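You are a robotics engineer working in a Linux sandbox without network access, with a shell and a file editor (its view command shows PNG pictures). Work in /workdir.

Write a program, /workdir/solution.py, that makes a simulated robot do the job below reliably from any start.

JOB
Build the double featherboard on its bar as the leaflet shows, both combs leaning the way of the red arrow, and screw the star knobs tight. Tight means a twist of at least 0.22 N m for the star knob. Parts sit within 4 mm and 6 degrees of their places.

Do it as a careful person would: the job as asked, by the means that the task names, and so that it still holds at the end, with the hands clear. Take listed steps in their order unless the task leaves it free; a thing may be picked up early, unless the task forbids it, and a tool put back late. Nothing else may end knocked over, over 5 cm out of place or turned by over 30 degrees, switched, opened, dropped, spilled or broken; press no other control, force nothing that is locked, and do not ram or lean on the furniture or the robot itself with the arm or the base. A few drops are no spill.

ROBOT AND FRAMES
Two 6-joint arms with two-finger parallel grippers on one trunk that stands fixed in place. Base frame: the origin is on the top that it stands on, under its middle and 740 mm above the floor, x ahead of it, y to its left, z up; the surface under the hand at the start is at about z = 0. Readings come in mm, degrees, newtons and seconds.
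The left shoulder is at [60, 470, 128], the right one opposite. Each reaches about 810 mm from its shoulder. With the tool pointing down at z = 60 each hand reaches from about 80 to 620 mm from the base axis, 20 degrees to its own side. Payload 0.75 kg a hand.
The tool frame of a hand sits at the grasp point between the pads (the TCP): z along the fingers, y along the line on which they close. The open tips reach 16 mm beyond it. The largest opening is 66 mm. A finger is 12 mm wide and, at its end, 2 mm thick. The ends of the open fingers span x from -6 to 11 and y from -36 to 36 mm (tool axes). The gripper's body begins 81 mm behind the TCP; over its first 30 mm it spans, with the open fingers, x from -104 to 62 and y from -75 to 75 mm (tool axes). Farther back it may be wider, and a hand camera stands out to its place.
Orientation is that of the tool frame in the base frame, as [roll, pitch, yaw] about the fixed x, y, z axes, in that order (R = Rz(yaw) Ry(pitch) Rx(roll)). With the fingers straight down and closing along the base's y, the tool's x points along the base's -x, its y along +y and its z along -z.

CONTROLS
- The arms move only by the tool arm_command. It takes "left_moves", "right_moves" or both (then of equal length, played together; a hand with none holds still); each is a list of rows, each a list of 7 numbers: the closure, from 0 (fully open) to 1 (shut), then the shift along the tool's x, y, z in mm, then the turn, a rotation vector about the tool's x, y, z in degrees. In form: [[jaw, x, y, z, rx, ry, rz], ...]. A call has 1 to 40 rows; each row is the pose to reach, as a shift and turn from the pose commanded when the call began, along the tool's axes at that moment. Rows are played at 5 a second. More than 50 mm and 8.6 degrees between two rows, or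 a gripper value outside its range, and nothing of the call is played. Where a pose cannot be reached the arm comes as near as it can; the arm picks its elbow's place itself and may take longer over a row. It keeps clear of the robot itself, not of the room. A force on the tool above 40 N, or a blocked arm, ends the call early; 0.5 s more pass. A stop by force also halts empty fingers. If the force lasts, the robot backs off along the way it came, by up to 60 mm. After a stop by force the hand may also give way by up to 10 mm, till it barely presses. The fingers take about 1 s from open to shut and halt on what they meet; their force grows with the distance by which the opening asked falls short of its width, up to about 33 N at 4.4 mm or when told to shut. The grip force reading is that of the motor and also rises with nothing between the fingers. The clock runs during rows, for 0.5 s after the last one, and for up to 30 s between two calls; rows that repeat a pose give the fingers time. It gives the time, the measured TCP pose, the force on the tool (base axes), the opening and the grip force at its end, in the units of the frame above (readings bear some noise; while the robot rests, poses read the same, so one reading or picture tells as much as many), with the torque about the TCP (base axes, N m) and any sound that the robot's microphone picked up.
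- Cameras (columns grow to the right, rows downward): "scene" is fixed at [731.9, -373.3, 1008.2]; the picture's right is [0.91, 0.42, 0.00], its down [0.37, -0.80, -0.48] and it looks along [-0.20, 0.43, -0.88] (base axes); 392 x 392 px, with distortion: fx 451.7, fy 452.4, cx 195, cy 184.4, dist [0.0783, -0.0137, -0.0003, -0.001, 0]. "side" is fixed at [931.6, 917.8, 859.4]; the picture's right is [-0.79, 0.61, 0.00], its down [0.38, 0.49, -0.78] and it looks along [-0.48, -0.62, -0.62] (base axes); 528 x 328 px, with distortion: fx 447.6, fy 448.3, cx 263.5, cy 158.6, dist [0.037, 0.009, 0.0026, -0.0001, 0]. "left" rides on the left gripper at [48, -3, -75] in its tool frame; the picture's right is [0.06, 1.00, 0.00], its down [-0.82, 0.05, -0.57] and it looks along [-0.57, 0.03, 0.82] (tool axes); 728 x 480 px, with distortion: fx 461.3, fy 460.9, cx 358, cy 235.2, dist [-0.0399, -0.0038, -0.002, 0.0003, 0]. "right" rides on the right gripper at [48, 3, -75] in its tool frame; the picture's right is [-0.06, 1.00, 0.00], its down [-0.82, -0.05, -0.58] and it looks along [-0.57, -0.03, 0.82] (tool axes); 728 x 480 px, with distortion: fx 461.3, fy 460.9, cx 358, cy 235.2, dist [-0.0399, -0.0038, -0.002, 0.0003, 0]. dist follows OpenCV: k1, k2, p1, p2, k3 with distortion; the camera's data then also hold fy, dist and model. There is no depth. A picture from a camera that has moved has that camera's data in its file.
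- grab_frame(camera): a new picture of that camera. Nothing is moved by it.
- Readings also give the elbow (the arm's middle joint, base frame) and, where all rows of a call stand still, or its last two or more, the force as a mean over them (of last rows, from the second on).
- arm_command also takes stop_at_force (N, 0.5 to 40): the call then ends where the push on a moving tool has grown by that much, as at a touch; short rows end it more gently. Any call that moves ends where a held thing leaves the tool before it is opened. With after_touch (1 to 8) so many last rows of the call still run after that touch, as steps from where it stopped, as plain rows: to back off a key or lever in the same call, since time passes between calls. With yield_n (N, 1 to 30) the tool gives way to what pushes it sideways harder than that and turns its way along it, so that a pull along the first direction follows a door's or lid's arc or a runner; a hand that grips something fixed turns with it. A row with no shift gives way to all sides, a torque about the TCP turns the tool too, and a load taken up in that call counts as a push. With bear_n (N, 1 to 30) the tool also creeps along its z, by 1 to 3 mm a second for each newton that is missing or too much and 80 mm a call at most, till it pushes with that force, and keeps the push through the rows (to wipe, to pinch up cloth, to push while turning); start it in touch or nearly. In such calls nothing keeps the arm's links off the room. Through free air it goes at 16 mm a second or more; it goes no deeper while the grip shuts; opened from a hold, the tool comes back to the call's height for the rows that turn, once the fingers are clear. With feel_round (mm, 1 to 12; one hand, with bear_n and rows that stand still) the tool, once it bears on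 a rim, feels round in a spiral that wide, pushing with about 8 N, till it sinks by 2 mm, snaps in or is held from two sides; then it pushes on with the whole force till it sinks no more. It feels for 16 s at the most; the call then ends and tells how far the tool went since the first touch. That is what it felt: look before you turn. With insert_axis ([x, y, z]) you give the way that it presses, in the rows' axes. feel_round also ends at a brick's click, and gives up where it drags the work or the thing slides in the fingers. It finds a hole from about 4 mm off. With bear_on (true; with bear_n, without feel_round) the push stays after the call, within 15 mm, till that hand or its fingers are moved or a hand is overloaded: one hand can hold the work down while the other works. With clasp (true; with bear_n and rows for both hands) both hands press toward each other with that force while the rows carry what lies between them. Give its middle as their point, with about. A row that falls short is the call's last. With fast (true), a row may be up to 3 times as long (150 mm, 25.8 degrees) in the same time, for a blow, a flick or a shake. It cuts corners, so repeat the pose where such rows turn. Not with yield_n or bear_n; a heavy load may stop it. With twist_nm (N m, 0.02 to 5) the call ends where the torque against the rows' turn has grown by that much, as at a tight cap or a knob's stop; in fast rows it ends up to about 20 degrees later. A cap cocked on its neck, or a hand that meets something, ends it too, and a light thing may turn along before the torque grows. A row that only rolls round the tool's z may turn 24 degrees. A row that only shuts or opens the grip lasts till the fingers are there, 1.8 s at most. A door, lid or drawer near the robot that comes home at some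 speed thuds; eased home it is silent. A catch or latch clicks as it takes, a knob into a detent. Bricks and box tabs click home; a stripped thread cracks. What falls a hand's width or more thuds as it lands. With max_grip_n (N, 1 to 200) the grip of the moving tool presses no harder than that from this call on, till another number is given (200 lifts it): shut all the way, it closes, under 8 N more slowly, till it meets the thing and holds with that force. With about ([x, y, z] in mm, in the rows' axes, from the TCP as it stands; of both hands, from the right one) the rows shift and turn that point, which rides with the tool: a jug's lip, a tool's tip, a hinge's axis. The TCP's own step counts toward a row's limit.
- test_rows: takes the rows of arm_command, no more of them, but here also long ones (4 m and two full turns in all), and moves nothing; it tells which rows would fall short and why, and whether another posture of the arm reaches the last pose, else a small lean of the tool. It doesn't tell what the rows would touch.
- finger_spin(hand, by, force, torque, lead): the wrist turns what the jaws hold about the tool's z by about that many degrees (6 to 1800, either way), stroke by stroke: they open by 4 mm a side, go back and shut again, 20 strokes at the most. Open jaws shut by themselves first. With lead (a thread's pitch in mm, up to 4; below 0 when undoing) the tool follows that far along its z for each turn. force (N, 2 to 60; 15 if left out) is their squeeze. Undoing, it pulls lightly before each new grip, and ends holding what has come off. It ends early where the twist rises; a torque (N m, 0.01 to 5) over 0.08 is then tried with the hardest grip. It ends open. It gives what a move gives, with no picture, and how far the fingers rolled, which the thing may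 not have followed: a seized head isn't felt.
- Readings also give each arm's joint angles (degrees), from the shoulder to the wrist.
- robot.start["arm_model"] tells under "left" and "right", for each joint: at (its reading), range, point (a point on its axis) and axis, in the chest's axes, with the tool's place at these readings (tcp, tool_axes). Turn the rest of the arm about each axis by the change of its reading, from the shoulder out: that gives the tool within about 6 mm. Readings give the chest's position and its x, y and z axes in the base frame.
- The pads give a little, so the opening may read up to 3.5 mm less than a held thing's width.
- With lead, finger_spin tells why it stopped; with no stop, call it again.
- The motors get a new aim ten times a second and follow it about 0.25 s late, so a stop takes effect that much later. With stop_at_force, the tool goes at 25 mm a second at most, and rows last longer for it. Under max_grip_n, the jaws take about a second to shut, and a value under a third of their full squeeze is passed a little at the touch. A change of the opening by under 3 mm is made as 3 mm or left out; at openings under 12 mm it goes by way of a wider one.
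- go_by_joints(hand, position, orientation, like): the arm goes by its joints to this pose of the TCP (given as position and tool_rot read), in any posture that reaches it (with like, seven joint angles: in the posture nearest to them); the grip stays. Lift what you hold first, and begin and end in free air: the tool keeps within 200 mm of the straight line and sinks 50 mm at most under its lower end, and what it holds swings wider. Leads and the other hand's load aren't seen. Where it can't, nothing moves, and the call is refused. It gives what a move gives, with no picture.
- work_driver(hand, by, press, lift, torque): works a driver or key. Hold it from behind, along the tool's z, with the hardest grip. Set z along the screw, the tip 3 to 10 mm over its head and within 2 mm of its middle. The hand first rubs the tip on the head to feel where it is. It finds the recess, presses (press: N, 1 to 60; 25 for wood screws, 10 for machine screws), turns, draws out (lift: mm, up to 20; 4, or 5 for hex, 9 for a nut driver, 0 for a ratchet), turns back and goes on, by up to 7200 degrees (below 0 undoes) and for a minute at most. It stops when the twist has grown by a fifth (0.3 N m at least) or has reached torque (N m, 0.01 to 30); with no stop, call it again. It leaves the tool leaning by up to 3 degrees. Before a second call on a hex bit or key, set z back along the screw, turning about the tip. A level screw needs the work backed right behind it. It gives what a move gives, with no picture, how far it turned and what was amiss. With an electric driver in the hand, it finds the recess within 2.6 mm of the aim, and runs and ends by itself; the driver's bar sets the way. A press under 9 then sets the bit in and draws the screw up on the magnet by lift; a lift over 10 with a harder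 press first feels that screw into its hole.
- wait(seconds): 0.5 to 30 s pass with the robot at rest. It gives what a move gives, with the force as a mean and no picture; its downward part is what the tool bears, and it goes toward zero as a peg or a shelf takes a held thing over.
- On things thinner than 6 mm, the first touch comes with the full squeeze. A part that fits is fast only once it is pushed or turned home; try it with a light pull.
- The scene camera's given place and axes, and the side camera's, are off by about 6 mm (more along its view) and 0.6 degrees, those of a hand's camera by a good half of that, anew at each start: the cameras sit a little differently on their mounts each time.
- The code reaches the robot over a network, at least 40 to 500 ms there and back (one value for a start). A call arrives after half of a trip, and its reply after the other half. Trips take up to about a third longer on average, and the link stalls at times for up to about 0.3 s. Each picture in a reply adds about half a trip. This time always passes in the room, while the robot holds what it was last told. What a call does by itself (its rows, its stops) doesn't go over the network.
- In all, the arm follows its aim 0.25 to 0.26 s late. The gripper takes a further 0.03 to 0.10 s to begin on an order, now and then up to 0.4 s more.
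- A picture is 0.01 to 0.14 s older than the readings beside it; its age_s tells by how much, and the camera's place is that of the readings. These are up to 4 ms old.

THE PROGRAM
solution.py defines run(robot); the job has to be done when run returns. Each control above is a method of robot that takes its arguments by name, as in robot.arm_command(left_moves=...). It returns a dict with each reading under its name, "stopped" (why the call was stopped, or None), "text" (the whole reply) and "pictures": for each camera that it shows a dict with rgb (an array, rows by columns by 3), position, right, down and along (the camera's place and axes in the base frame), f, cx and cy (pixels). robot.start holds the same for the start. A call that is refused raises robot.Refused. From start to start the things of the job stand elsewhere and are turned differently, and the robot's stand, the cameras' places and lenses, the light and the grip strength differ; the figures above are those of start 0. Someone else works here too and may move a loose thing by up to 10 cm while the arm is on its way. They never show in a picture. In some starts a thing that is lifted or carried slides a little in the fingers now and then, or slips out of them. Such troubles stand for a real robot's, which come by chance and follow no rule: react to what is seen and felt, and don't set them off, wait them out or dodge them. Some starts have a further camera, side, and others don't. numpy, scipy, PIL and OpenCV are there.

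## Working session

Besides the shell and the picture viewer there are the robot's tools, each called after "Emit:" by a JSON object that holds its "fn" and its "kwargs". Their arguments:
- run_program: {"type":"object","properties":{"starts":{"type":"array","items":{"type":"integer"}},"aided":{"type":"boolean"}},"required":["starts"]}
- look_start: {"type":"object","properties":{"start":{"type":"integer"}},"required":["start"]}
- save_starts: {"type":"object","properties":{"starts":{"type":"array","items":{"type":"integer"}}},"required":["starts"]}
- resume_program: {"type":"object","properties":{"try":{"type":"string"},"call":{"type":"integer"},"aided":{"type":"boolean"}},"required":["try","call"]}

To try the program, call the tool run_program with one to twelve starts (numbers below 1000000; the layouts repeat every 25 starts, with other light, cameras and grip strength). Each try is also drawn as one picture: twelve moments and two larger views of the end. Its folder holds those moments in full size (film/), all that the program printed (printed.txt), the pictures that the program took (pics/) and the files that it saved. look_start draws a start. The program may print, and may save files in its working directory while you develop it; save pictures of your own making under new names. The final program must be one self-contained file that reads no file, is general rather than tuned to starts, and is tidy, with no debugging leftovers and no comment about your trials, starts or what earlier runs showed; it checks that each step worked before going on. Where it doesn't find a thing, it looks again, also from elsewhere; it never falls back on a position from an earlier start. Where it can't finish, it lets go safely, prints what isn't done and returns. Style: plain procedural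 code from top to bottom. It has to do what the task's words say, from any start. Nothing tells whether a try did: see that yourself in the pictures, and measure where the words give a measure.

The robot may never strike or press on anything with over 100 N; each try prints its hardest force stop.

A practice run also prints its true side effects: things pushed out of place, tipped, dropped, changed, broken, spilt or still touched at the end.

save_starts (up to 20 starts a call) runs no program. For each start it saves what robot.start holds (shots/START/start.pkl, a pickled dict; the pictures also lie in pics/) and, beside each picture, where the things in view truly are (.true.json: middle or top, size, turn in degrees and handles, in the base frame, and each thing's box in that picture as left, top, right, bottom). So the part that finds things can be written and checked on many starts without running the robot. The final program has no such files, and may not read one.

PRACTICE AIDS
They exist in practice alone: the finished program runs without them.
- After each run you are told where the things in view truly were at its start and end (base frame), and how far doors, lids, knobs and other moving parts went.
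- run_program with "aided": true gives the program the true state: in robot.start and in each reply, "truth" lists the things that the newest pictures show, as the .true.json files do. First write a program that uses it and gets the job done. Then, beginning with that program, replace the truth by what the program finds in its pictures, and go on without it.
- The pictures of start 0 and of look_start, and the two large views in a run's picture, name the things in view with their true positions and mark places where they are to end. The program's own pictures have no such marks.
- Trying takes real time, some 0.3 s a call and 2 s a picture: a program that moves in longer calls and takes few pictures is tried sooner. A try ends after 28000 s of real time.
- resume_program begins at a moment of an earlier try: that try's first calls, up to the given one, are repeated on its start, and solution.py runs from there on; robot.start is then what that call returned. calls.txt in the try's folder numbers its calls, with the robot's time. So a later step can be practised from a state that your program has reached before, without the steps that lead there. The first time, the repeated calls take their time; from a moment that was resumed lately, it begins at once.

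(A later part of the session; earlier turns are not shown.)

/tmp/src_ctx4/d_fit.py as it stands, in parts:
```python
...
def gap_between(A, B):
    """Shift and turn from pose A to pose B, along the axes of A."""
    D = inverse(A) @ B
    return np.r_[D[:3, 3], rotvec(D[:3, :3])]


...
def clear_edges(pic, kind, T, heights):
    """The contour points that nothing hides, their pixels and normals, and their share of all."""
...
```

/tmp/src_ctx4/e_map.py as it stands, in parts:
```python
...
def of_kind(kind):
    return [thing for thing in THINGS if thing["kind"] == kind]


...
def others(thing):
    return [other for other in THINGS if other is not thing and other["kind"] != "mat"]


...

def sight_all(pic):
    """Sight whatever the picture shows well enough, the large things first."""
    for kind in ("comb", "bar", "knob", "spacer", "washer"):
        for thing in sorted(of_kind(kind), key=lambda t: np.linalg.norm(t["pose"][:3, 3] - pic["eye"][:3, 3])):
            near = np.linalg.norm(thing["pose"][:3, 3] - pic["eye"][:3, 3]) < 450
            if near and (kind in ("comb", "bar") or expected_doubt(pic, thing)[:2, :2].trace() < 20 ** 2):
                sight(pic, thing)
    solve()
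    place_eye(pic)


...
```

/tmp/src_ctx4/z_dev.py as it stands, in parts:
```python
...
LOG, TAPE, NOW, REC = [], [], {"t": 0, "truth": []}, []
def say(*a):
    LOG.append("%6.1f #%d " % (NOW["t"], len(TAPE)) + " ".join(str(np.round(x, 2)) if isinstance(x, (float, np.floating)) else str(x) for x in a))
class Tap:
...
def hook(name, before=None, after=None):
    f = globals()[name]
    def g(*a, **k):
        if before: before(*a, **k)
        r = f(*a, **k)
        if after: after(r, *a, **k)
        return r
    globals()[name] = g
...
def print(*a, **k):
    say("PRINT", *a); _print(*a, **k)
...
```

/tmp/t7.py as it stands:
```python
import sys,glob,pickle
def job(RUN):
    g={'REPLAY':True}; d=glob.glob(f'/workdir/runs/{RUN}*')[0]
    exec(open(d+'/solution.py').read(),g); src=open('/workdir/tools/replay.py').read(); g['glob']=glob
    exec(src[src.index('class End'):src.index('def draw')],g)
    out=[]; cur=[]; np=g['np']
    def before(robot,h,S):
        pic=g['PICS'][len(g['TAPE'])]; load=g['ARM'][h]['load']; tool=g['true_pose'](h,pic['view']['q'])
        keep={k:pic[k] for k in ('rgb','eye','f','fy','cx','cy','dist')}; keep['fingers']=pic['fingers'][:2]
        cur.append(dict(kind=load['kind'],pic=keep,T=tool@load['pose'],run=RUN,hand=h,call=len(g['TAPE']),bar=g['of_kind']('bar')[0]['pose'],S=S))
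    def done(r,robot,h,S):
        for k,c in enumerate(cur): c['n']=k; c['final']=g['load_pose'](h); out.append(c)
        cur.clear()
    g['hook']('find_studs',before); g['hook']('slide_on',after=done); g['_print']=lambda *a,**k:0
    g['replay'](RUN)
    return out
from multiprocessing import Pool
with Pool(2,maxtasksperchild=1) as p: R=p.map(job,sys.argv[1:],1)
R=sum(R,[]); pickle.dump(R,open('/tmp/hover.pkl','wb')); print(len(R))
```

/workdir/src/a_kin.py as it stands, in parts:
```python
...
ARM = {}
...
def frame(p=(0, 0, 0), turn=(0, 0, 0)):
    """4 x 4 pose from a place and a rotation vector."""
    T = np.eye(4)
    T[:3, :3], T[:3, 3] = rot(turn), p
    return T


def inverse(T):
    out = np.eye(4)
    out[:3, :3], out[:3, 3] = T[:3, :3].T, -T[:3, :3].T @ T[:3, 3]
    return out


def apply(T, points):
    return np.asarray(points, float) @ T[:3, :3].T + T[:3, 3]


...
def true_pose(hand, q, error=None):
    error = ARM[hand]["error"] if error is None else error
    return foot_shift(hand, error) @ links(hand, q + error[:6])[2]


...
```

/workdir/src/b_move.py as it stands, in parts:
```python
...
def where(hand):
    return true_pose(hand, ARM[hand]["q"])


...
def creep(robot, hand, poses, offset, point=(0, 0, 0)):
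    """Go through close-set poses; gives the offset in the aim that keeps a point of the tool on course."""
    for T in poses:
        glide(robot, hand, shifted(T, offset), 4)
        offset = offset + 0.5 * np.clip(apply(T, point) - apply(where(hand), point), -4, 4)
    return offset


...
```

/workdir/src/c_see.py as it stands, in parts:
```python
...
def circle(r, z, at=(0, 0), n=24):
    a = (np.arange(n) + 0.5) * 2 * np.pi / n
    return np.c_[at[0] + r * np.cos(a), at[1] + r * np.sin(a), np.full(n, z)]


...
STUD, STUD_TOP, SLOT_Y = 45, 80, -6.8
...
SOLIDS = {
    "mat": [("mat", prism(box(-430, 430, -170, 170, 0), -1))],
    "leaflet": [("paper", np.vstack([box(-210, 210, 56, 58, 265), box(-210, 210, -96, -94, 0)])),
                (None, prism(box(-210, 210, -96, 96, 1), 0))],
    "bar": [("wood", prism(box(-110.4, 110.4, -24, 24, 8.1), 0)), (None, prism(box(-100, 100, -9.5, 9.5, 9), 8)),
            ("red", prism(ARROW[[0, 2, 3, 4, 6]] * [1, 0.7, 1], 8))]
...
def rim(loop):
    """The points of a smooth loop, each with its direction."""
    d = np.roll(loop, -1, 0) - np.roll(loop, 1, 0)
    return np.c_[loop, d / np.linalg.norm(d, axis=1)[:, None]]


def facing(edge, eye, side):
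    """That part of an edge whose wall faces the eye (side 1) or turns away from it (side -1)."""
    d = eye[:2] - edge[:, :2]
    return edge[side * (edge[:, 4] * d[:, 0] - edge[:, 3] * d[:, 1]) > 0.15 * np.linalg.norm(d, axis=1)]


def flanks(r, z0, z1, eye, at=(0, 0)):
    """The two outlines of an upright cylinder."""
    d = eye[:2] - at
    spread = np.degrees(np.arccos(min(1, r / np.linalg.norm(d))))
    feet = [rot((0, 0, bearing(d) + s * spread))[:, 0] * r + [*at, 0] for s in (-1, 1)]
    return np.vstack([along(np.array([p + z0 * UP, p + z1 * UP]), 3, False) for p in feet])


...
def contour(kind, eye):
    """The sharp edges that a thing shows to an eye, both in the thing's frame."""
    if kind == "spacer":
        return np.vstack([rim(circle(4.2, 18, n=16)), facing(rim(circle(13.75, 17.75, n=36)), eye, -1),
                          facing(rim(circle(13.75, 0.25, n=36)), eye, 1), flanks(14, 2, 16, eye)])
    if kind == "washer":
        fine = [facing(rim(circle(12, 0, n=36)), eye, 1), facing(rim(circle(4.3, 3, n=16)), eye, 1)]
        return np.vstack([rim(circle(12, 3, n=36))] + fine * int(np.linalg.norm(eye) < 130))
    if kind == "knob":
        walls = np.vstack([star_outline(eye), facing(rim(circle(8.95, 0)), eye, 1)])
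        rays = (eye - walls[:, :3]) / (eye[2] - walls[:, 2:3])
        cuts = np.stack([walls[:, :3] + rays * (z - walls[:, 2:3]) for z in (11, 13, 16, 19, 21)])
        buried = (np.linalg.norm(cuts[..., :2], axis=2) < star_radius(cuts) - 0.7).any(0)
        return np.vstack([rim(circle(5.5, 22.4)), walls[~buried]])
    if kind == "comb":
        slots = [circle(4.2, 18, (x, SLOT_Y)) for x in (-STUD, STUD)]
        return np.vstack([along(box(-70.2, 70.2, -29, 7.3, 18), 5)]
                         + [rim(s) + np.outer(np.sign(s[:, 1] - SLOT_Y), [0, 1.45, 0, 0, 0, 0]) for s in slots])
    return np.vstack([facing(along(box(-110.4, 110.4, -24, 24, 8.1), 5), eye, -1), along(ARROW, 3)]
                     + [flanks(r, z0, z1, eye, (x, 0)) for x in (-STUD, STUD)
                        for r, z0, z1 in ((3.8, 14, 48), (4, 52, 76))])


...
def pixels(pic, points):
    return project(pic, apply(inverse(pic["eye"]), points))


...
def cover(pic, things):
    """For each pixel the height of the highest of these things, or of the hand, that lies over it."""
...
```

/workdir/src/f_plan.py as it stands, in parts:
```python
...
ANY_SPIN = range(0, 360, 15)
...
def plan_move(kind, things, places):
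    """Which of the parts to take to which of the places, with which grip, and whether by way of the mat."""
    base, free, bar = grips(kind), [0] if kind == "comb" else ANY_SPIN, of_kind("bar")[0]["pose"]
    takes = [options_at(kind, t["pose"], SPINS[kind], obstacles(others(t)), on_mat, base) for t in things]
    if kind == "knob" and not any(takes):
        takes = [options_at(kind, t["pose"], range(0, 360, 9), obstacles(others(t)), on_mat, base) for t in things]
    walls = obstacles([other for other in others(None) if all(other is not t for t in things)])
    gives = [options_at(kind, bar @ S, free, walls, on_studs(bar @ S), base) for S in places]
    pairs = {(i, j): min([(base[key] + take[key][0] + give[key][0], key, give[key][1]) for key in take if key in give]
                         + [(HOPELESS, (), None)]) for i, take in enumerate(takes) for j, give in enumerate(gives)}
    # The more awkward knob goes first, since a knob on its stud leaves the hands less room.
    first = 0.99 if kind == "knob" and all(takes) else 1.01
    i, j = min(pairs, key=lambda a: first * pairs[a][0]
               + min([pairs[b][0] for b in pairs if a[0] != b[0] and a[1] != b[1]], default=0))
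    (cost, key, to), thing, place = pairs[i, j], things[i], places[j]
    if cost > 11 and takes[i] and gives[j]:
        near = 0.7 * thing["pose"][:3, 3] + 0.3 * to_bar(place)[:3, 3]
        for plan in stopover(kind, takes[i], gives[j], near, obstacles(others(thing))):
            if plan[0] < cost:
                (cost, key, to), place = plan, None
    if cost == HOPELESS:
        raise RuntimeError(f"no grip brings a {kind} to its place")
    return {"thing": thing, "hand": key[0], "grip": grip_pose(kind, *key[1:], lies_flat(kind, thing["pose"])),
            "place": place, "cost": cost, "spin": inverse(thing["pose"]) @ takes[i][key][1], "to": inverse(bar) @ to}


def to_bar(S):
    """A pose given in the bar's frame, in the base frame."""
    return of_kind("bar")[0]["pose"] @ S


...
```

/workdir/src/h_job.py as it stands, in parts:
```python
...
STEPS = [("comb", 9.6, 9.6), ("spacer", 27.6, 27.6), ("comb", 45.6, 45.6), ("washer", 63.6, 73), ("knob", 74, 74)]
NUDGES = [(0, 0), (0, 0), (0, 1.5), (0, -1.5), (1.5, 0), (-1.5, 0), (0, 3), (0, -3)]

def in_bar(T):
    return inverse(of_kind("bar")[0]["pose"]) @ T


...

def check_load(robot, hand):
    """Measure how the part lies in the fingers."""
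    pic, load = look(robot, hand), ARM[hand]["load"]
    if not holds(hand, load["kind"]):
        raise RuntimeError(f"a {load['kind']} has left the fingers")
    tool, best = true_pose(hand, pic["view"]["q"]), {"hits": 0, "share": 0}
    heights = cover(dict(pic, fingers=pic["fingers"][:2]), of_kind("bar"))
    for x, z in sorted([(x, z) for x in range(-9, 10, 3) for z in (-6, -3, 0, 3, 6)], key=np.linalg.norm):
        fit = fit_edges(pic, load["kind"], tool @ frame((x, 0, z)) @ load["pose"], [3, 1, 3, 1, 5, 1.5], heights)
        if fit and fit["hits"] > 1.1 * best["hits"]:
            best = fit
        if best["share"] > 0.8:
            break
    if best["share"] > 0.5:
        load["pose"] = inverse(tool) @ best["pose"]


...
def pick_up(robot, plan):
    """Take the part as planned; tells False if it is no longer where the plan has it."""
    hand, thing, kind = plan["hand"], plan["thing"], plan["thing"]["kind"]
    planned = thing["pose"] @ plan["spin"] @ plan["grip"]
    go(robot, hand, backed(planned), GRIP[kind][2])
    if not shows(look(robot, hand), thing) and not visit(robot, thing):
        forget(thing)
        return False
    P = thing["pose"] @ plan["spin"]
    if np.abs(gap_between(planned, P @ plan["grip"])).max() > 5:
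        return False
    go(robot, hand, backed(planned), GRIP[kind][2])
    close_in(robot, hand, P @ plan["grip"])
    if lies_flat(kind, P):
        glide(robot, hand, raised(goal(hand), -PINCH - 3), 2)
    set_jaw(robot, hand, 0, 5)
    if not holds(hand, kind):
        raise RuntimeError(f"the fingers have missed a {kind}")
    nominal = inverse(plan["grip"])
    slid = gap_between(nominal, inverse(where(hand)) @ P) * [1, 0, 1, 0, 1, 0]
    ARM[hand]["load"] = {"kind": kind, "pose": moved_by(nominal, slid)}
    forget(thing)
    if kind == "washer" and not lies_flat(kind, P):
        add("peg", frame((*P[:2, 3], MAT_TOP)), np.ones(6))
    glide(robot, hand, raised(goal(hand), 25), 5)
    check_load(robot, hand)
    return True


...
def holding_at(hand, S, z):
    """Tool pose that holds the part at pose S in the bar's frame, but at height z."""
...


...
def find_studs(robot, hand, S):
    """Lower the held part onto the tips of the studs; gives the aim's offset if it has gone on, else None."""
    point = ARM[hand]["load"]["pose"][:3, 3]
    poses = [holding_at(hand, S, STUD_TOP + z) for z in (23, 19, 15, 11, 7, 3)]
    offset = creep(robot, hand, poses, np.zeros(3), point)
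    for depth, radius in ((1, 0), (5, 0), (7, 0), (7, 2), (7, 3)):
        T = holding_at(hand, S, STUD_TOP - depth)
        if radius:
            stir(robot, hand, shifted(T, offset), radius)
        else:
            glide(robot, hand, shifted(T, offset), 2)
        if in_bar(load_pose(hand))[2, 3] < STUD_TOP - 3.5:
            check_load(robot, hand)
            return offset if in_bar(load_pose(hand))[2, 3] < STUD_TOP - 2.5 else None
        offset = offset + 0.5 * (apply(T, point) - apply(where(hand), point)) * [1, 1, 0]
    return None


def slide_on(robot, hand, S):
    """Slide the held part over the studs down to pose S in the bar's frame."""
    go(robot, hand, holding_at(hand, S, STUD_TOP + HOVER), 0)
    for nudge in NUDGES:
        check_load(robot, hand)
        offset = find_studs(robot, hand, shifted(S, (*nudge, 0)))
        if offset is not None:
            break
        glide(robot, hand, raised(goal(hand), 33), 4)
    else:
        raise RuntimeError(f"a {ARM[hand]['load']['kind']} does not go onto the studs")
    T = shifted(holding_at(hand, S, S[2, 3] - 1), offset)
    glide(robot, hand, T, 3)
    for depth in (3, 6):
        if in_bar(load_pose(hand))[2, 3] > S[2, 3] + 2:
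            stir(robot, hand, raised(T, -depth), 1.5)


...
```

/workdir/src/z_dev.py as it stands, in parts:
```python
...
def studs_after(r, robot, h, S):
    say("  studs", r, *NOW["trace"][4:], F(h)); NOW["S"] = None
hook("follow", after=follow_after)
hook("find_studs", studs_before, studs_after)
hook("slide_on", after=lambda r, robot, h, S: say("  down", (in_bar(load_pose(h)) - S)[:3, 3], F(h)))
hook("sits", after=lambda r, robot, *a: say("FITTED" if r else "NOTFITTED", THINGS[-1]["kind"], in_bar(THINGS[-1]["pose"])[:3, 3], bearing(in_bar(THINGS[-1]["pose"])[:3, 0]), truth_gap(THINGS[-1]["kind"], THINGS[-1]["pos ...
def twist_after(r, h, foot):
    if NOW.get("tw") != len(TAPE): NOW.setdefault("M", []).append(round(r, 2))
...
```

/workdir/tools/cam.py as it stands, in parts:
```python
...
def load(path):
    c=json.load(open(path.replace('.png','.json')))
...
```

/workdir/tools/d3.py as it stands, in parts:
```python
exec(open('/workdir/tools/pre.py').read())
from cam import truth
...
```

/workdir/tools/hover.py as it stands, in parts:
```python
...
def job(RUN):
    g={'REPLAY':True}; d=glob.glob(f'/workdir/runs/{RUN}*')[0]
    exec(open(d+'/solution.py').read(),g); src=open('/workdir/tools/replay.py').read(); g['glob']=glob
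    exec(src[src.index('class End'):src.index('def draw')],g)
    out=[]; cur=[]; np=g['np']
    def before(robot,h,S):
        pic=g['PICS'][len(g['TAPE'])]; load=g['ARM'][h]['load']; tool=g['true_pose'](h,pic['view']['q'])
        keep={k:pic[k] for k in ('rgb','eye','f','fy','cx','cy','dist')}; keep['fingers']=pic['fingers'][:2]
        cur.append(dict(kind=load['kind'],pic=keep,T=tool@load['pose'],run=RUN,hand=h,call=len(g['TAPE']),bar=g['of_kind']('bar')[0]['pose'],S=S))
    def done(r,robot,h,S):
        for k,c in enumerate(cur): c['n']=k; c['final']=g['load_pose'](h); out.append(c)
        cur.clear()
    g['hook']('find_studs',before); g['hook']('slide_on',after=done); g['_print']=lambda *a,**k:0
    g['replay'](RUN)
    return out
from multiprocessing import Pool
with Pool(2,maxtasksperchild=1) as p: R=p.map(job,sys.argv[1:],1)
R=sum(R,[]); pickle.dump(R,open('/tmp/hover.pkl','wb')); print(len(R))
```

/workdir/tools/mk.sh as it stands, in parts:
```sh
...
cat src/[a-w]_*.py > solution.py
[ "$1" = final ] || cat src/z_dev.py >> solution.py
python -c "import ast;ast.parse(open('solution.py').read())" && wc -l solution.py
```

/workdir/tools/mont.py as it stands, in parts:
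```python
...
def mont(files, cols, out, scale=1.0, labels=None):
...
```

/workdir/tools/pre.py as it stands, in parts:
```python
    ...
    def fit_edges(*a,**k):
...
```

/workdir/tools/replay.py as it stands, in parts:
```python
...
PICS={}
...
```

View /workdir/view/m.png

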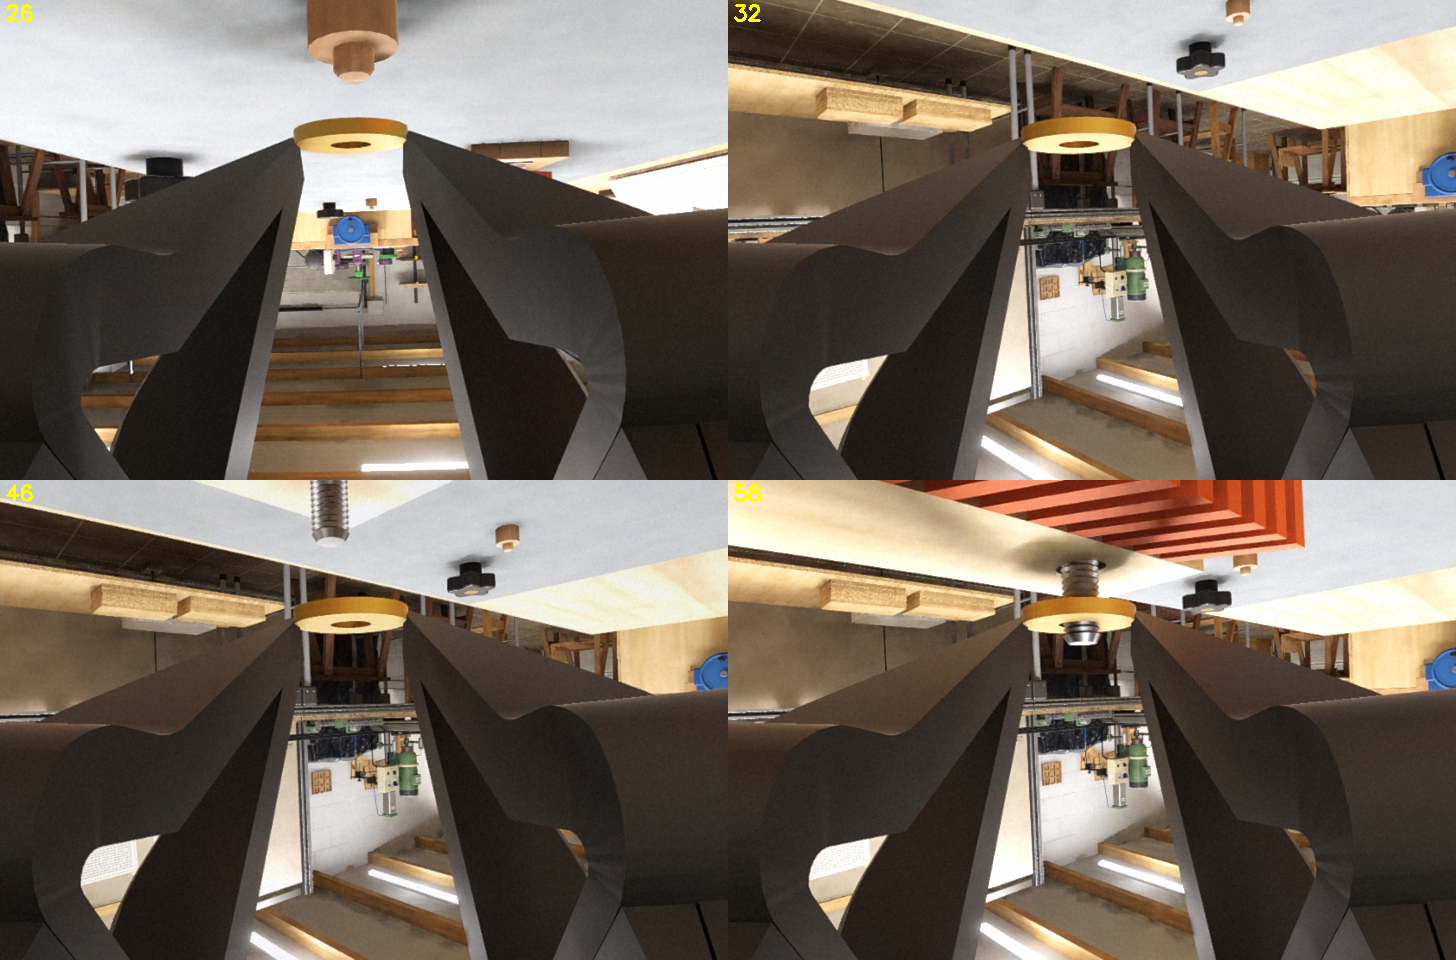

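```bash
cd /workdir; cat /tmp/bash_jobs.1000/e6d896fa47c4/stderr | tail -15; kill -- -$(cat /tmp/bash_jobs.1000/e6d896fa47c4/pid); ps aux | grep -c "t7.py"
```

```text
1
```

```bash
cd /workdir; free -g | head -2; python - <<'E'
s=open('tools/hover.py').read()
s=s.replace("exec(src[src.index('class End'):src.index('def draw')],g)","exec(src[src.index('class End'):src.index('def draw')].replace('PICS.__setitem__(len(TAPE),r)','(PICS.clear(),PICS.__setitem__(len(TAPE),r))'),g)")
s=s.replace("    g['replay'](RUN)\n","    try: g['replay'](RUN)\n    except BaseException as e: print(RUN,repr(e))\n")
open('tools/hover.py','w').write(s)
E
OMP_NUM_THREADS=1 timeout 300 python tools/hover.py 029_start2 029_start3 029_start5 029_start10 028_start1 027_start0 && OMP_NUM_THREADS=1 python /tmp/t8.py
```

```text
               total        used        free      shared  buff/cache   available
Mem:               3           0           3           0           0           3
```

```bash
cd /workdir; pkill -f hover.py; sed -i 's/^with Pool(2,maxtasksperchild=1) as p: R=p.map(job,sys.argv\[1:\],1)/R=[job(a) for a in sys.argv[1:]]/' tools/hover.py; time OMP_NUM_THREADS=1 timeout 100 python tools/hover.py 029_start2
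```

```text
13
real	0m23.328s
user	0m22.749s
sys	0m0.220s
```

```bash
cd /workdir; sed -i 's/^R=\[job(a) for a in sys.argv\[1:\]\]/import gc\nR=[(job(a),gc.collect())[0] for a in sys.argv[1:]]/' tools/hover.py; time OMP_NUM_THREADS=1 timeout 250 python tools/hover.py 029_start2 029_start3 029_start5 029_start10 028_start1 && OMP_NUM_THREADS=1 python /tmp/t8.py && echo drawn
```

```text
62
real	1m56.914s
user	1m54.505s
sys	0m0.413s
python3.13: can't open file '/tmp/t8.py': [Errno 2] No such file or directory
```

```bash
cd /workdir; cat > /tmp/t8.py <<'E'
exec(open('/workdir/tools/pre.py').read())
R=[r for r in pickle.load(open('/tmp/hover.pkl','rb')) if r['n']==0 and r['kind']!='comb']; ims=[]
for r in R[:24]:
    pic=r['pic']; tip=apply(r['bar'],[45*np.sign(r['S'][0,3]),0,80]); c=pixels(pic,tip[None])[0]; s=3
    M=np.array([[s,0,120-s*c[0]],[0,s,150-s*c[1]]]); im=cv2.warpAffine(pic['rgb'][:,:,::-1].copy(),M,(240,240),flags=cv2.INTER_CUBIC)
    for x,y in pixels(pic,tip+circle(3,0,n=12))*s+M[:,2]: cv2.circle(im,(int(x),int(y)),1,(0,255,0),-1)
    cv2.putText(im,'%s %s %d'%(r['run'][9:],r['kind'][:2],c[1]),(3,235),0,.5,(255,0,255),1); ims.append(im)
mont(ims,6,'/workdir/view/m.png')
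E
OMP_NUM_THREADS=1 python /tmp/t8.py && echo drawn
```

```text
drawn
```

View /workdir/view/m.png

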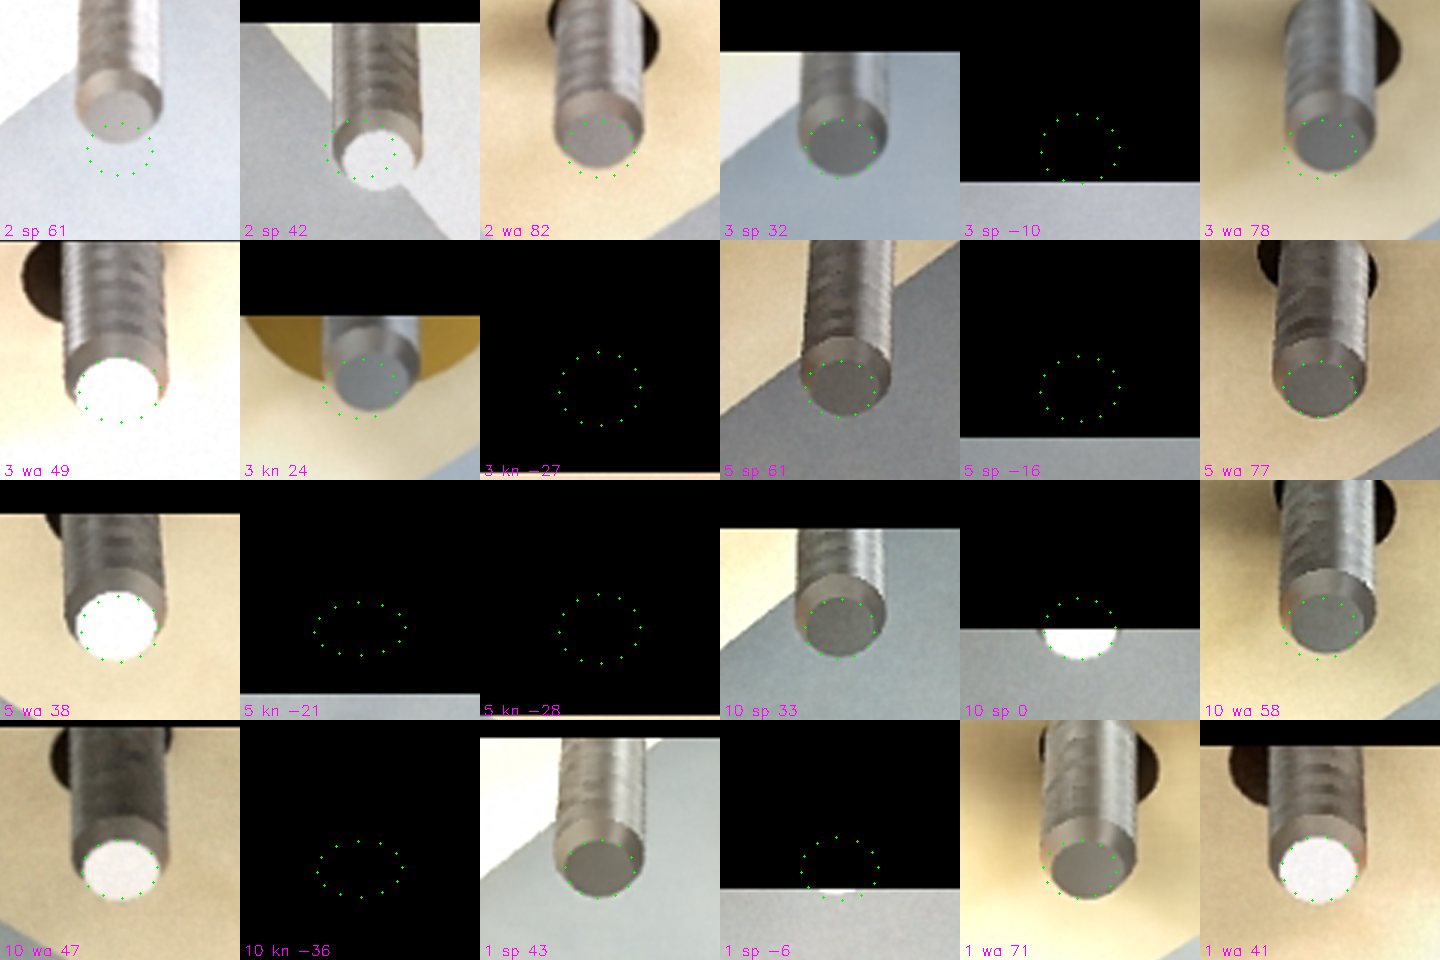

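```bash
cd /workdir && python - <<'E'
def sub(f,a,b):
    s=open('src/'+f).read(); assert s.count(a)==1,(f,a,s.count(a)); open('src/'+f,'w').write(s.replace(a,b))
sub('c_see.py','''    if kind == "comb":
        slots =''','''    if kind == "tip":
        return np.vstack([rim(circle(3.05, 0, n=20)), facing(rim(circle(4, -1.6, n=16)), eye, 1), flanks(4, -11, -1.6, eye)])
    if kind == "comb":
        slots =''')
E
cat > /tmp/t9.py <<'E'
exec(open('/workdir/tools/pre.py').read())
R=[r for r in pickle.load(open('/tmp/hover.pkl','rb')) if r['kind']!='comb']; ims=[]
for r in R:
    pic=r['pic']; pic['smooth']=cv2.GaussianBlur(pic['rgb'].astype(np.float32),(0,0),0.7)
    pic['fingers']=pic['fingers']+[apply(r['T'],s) for _,s in SOLIDS[r['kind']]]
    T=r['bar']@frame([45*np.sign(r['S'][0,3]),0,80]); c=pixels(pic,T[None,:3,3])[0]; s=3; H=cover(pic,[])
    if c[1]<25: continue
    fits=[fit_edges(pic,'tip',T@frame((x,y,0)),[2,2,.5,.01,.01,.01],H,(4,3,2)) for x in np.arange(-4.5,5,1.5) for y in np.arange(-4.5,5,1.5)]
    fits=sorted([f for f in fits if f],key=lambda f:-f['hits']); b=fits[0]
    alt=[f for f in fits if np.linalg.norm((f['pose']-b['pose'])[:2,3])>1.2]
    fin=(inverse(T)@r['final'])[:2,3]
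    print(r['run'][4:],r['kind'][:2],r['hand'][0],r['n'],'%.2f %.0f alt %.0f'%(b['share'],b['hits'],alt[0]['hits']),gap_between(T,b['pose'])[:3].round(1),'final',fin.round(1))
    if r['n']<2:
      M=np.array([[s,0,120-s*c[0]],[0,s,150-s*c[1]]]); im=cv2.warpAffine(pic['rgb'][:,:,::-1].copy(),M,(240,240),flags=cv2.INTER_CUBIC)
      for x,y in clear_edges(pic,'tip',b['pose'],H)[1]*s+M[:,2]: cv2.circle(im,(int(x),int(y)),1,(0,255,0),-1)
      cv2.putText(im,'%s %s %d'%(r['run'][9:],r['kind'][:2],c[1]),(3,235),0,.5,(255,0,255),1); ims.append(im)
mont(ims[:24],6,'/workdir/view/m.png')
E
OMP_NUM_THREADS=1 python /tmp/t9.py
```

```text
start2 sp l 0 0.86 29 alt 17 [ 2.   2.7 -0.4] final [1.9 1.9]
start2 sp l 1 0.81 27 alt 19 [ 1.6  2.  -0.2] final [1.5 1.4]
start2 sp l 2 0.86 28 alt 17 [ 2.1  2.3 -0.4] final [1.8 1.7]
start2 sp l 3 0.87 29 alt 17 [ 2.1  2.5 -0.3] final [2. 2.]
start2 sp l 4 0.84 28 alt 19 [ 2.1  2.5 -0.3] final [2.  1.9]
start2 sp l 5 0.77 25 alt 16 [ 2.2  2.5 -0.2] final [2.1 2. ]
start2 sp l 6 0.86 28 alt 18 [ 2.3  2.7 -0.4] final [2.1 2. ]
start2 sp r 0 0.94 31 alt 18 [1.8 0.7 0. ] final [0.7 0.8]
start2 sp r 1 0.92 30 alt 18 [1.9 0.9 0.1] final [0.7 0.8]
start2 sp r 2 0.91 30 alt 18 [1.8 0.9 0.1] final [0.7 0.8]
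start2 wa l 0 0.81 27 alt 17 [ 0.4  0.7 -0.3] final [0.9 2.1]
start3 sp l 0 0.84 28 alt 17 [ 0.3 -0.  -0.2] final [-0.2 -0.2]
start3 wa l 0 0.89 29 alt 18 [ 0.9 -0.2 -0.3] final [1.9 0.9]
start3 wa r 0 0.74 25 alt 17 [ 0.3 -0.4 -0.2] final [-1.   1.8]
start3 wa r 1 0.79 26 alt 15 [ 0.3 -0.5 -0.1] final [-1.   1.8]
start3 kn l 1 0.83 27 alt 17 [ 0.8 -0.3 -0.3] final [2.5 1.9]
start3 kn l 2 0.83 27 alt 16 [ 0.8 -0.2 -0.4] final [2.6 1.9]
start3 kn l 3 0.88 29 alt 16 [ 0.5  0.  -0.4] final [2.6 1.9]
start3 kn l 4 0.86 29 alt 16 [ 0.4 -0.1 -0.2] final [2.6 1.9]
start3 kn r 1 0.94 28 alt 12 [-0.9 -0.1 -0.1] final [-1.9  0.8]
start3 kn r 2 0.96 31 alt 13 [-1.1 -0.4 -0.1] final [-1.9  0.8]
start3 kn r 3 0.94 31 alt 16 [-1.1 -0.2 -0.3] final [-1.9  0.8]
start3 kn r 4 0.96 31 alt 14 [-1.   0.2 -0.1] final [-1.9  0.8]
start5 sp l 0 0.86 28 alt 17 [ 0.2 -0.2 -0.3] final [1.1 0.5]
start5 wa l 0 0.84 28 alt 20 [-0.3 -0.1 -0.3] final [1.1 1.6]
start5 wa r 0 0.92 29 alt 13 [-0.5  0.  -0. ] final [-0.3  0.2]
start10 sp l 0 0.89 29 alt 17 [-0.1 -0.  -0.4] final [-0.3 -0.7]
start10 wa l 0 0.89 29 alt 18 [ 0.5 -0.2 -0.5] final [ 0.9 -1.9]
start10 wa r 0 0.91 30 alt 16 [ 0.4 -0.3 -0.4] final [ 0.4 -0.5]
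start1 sp l 0 0.89 29 alt 19 [-0.2  0.  -0.2] final [-0.8 -0.1]
start1 wa l 0 0.88 29 alt 21 [ 0.2 -0.6 -0.3] final [ 0.6 -1.2]
start1 wa r 0 0.96 32 alt 15 [ 0.1 -0.3 -0.2] final [-0.4  0.4]
start1 kn l 0 0.89 29 alt 17 [ 0.2 -0.5 -0.5] final [1.1 0.9]
```

View /workdir/view/m.png

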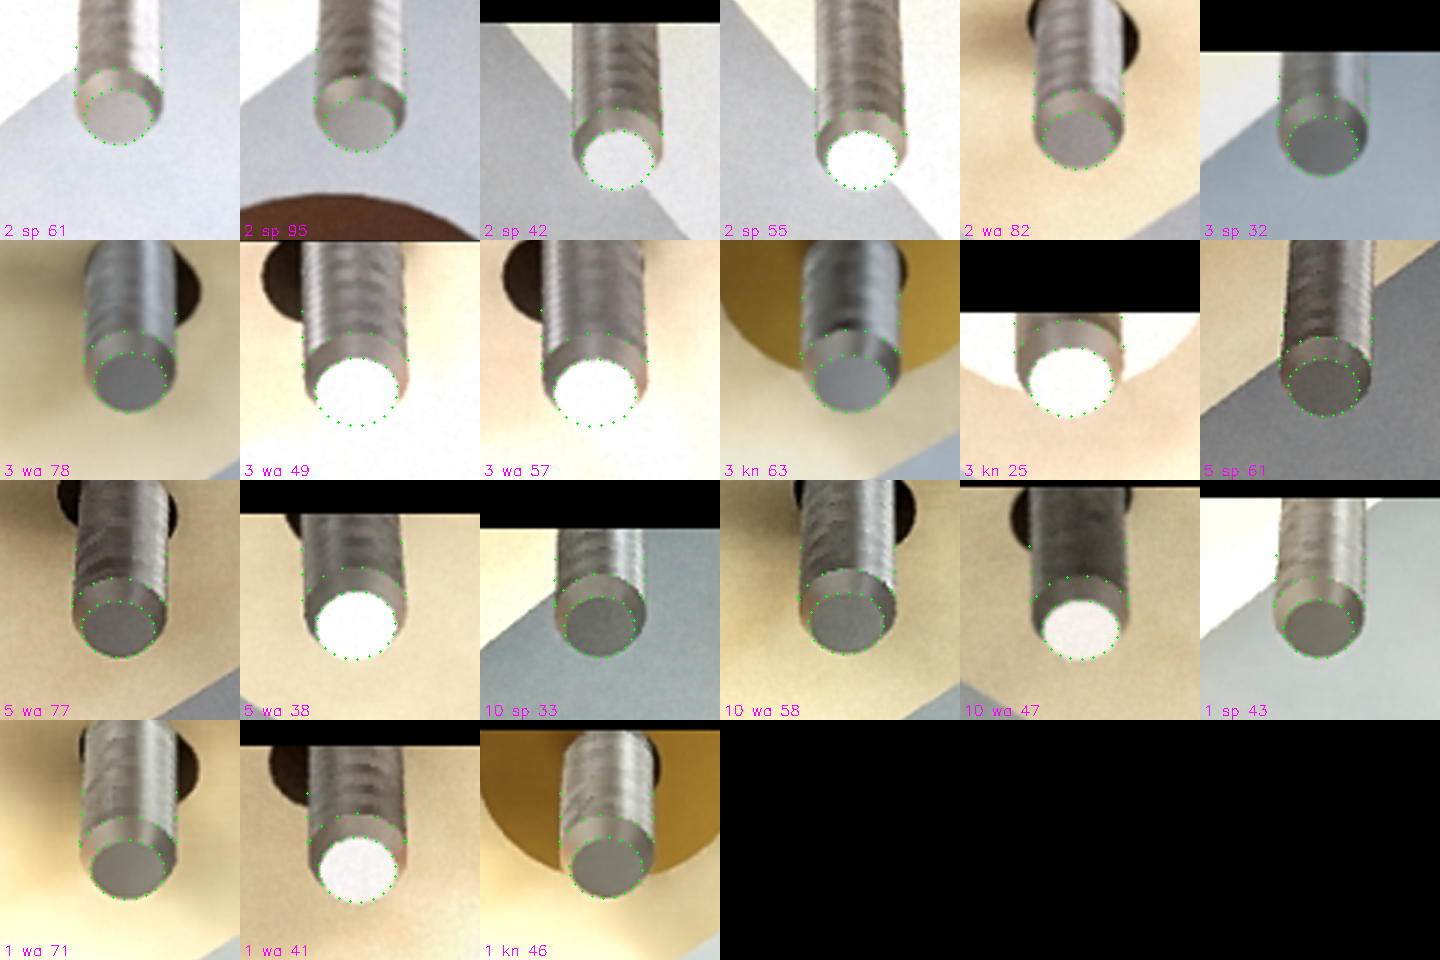

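```bash
cd /workdir && python - <<'E'
def sub(f,a,b):
    s=open('src/'+f).read(); assert s.count(a)==1,(f,a,s.count(a)); open('src/'+f,'w').write(s.replace(a,b))
sub('c_see.py','''np.vstack([rim(circle(3.05, 0, n=20)), facing(rim(circle(4, -1.6, n=16)), eye, 1), flanks(4, -11, -1.6, eye)])''','''np.vstack([rim(circle(3, 0, n=20)), facing(rim(circle(3.95, -1.6, n=16)), eye, 1),
                          flanks(3.95, -11, -1.6, eye)])''')
open('src/d_fit.py','a').write('''

def best_fit(pic, kind, starts, sigma, heights, reaches=(8, 5, 3, 2)):
    """The first good fit from these starting poses, or else the best one."""
    best = {"hits": 0, "share": 0}
    for T in starts:
        fit = fit_edges(pic, kind, T, sigma, heights, reaches)
        if fit and fit["hits"] > 1.1 * best["hits"]:
            best = fit
        if best["share"] > 0.8:
            break
    return best


def grid(firsts, seconds):
    """All pairs of these numbers, the smallest first."""
    return sorted([(a, b) for a in firsts for b in seconds], key=np.linalg.norm)
''')
sub('e_map.py','''def sight_all(pic):''','''def bar_pose():
    """The bar's frame: that of its holder, and the play between the two."""
    bar = of_kind("bar")[0]
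    return bar["pose"] @ frame(bar.get("play", (0, 0, 0)))


def sight_tip(pic):
    """Measure the bar's play from the tip of the stud that is next to the fingers."""
    bar, fingers = of_kind("bar")[0], where(pic["view"]["hand"])[:3, 3]
    tip = min([frame((x, 0, STUD_TOP)) for x in (-STUD, STUD)], key=lambda S: np.linalg.norm((bar["pose"] @ S)[:3, 3] - fingers))
    if np.linalg.norm((bar["pose"] @ tip)[:3, 3] - fingers) < 70:
        starts = [bar_pose() @ tip @ frame((x, y, 0)) for x, y in grid(np.arange(-4.5, 5, 1.5), np.arange(-4.5, 5, 1.5))]
        fit = best_fit(pic, "tip", starts, [2, 2, 0.5, 0.01, 0.01, 0.01], cover(pic, others(bar)), (4, 3, 2))
        if fit["share"] > 0.7 and fit["hits"] > 22:
            bar["play"] = gap_between(bar["pose"] @ tip, fit["pose"])[:3] * [1, 1, 0]


def sight_all(pic):''')
sub('f_plan.py','''    return of_kind("bar")[0]["pose"] @ S
''','''    return bar_pose() @ S
''')
sub('f_plan.py','''[0] if kind == "comb" else ANY_SPIN, of_kind("bar")[0]["pose"]''','''[0] if kind == "comb" else ANY_SPIN, bar_pose()''')
sub('h_job.py','''    return inverse(of_kind("bar")[0]["pose"]) @ T''','''    return inverse(bar_pose()) @ T''')
sub('h_job.py','''    tool, best = true_pose(hand, pic["view"]["q"]), {"hits": 0, "share": 0}
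    heights = cover(dict(pic, fingers=pic["fingers"][:2]), of_kind("bar"))
    for x, z in sorted([(x, z) for x in range(-9, 10, 3) for z in (-6, -3, 0, 3, 6)], key=np.linalg.norm):
        fit = fit_edges(pic, load["kind"], tool @ frame((x, 0, z)) @ load["pose"], [3, 1, 3, 1, 5, 1.5], heights)
        if fit and fit["hits"] > 1.1 * best["hits"]:
            best = fit
        if best["share"] > 0.8:
            break
    if best["share"] > 0.5:
        load["pose"] = inverse(tool) @ best["pose"]
''','''    tool, heights = true_pose(hand, pic["view"]["q"]), cover(dict(pic, fingers=pic["fingers"][:2]), of_kind("bar"))
    starts = [tool @ frame((x, 0, z)) @ load["pose"] for x, z in grid(range(-9, 10, 3), range(-6, 7, 3))]
    fit = best_fit(pic, load["kind"], starts, [3, 1, 3, 1, 5, 1.5], heights)
    if fit["share"] > 0.5:
        load["pose"] = inverse(tool) @ fit["pose"]
    return pic
''')
sub('h_job.py','''    point = ARM[hand]["load"]["pose"][:3, 3]
    poses = [holding_at(hand, S, STUD_TOP + z) for z in (23, 19, 15, 11, 7, 3)]
    offset = creep(robot, hand, poses, np.zeros(3), point)
    for depth, radius in ((1, 0), (5, 0), (7, 0), (7, 2), (7, 3)):
''','''    point = ARM[hand]["load"]["pose"][:3, 3]
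    offset = creep(robot, hand, [holding_at(hand, S, STUD_TOP + z) for z in (24, 20, 16)], np.zeros(3), point)
    sight_tip(check_load(robot, hand))
    point = ARM[hand]["load"]["pose"][:3, 3]
    offset = creep(robot, hand, [holding_at(hand, S, STUD_TOP + z) for z in (12, 9, 6, 3)], offset, point)
    for depth, radius in ((1, 0), (5, 0), (7, 0), (8, 2), (9, 3.5)):
''')
sub('h_job.py','''    for nudge in NUDGES:
        check_load(robot, hand)
        offset''','''    check_load(robot, hand)
    for nudge in NUDGES:
        offset''')
sub('h_job.py','NUDGES = [(0, 0), (0, 0), (0, 1.5), (0, -1.5), (1.5, 0), (-1.5, 0), (0, 3), (0, -3)]','NUDGES = [(0, 0), (0, 0), (0, 2), (0, -2), (2, 0), (-2, 0), (2, 2), (-2, -2), (2, -2), (-2, 2)]')
sub('z_dev.py','''hook("find_studs", studs_before, studs_after)''','''hook("find_studs", studs_before, studs_after)
def tip_after(r, pic):
    say("  tip", of_kind("bar")[0].get("play"), len(REC[-1]) if REC else "", max(REC[-1]) if REC else ""); REC.clear()
hook("sight_tip", lambda pic: REC.append([""]), tip_after)''')
sub('z_dev.py','*NOW["trace"][4:]','*NOW["trace"][5:]')
E
sed -i 's/    if not shows(look(robot, hand), thing) and not visit(robot, thing):/    if not shows(look(robot, hand), thing) and not visit(robot, thing):/' src/h_job.py; tools/mk.sh
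```

```text
1582 solution.py
```

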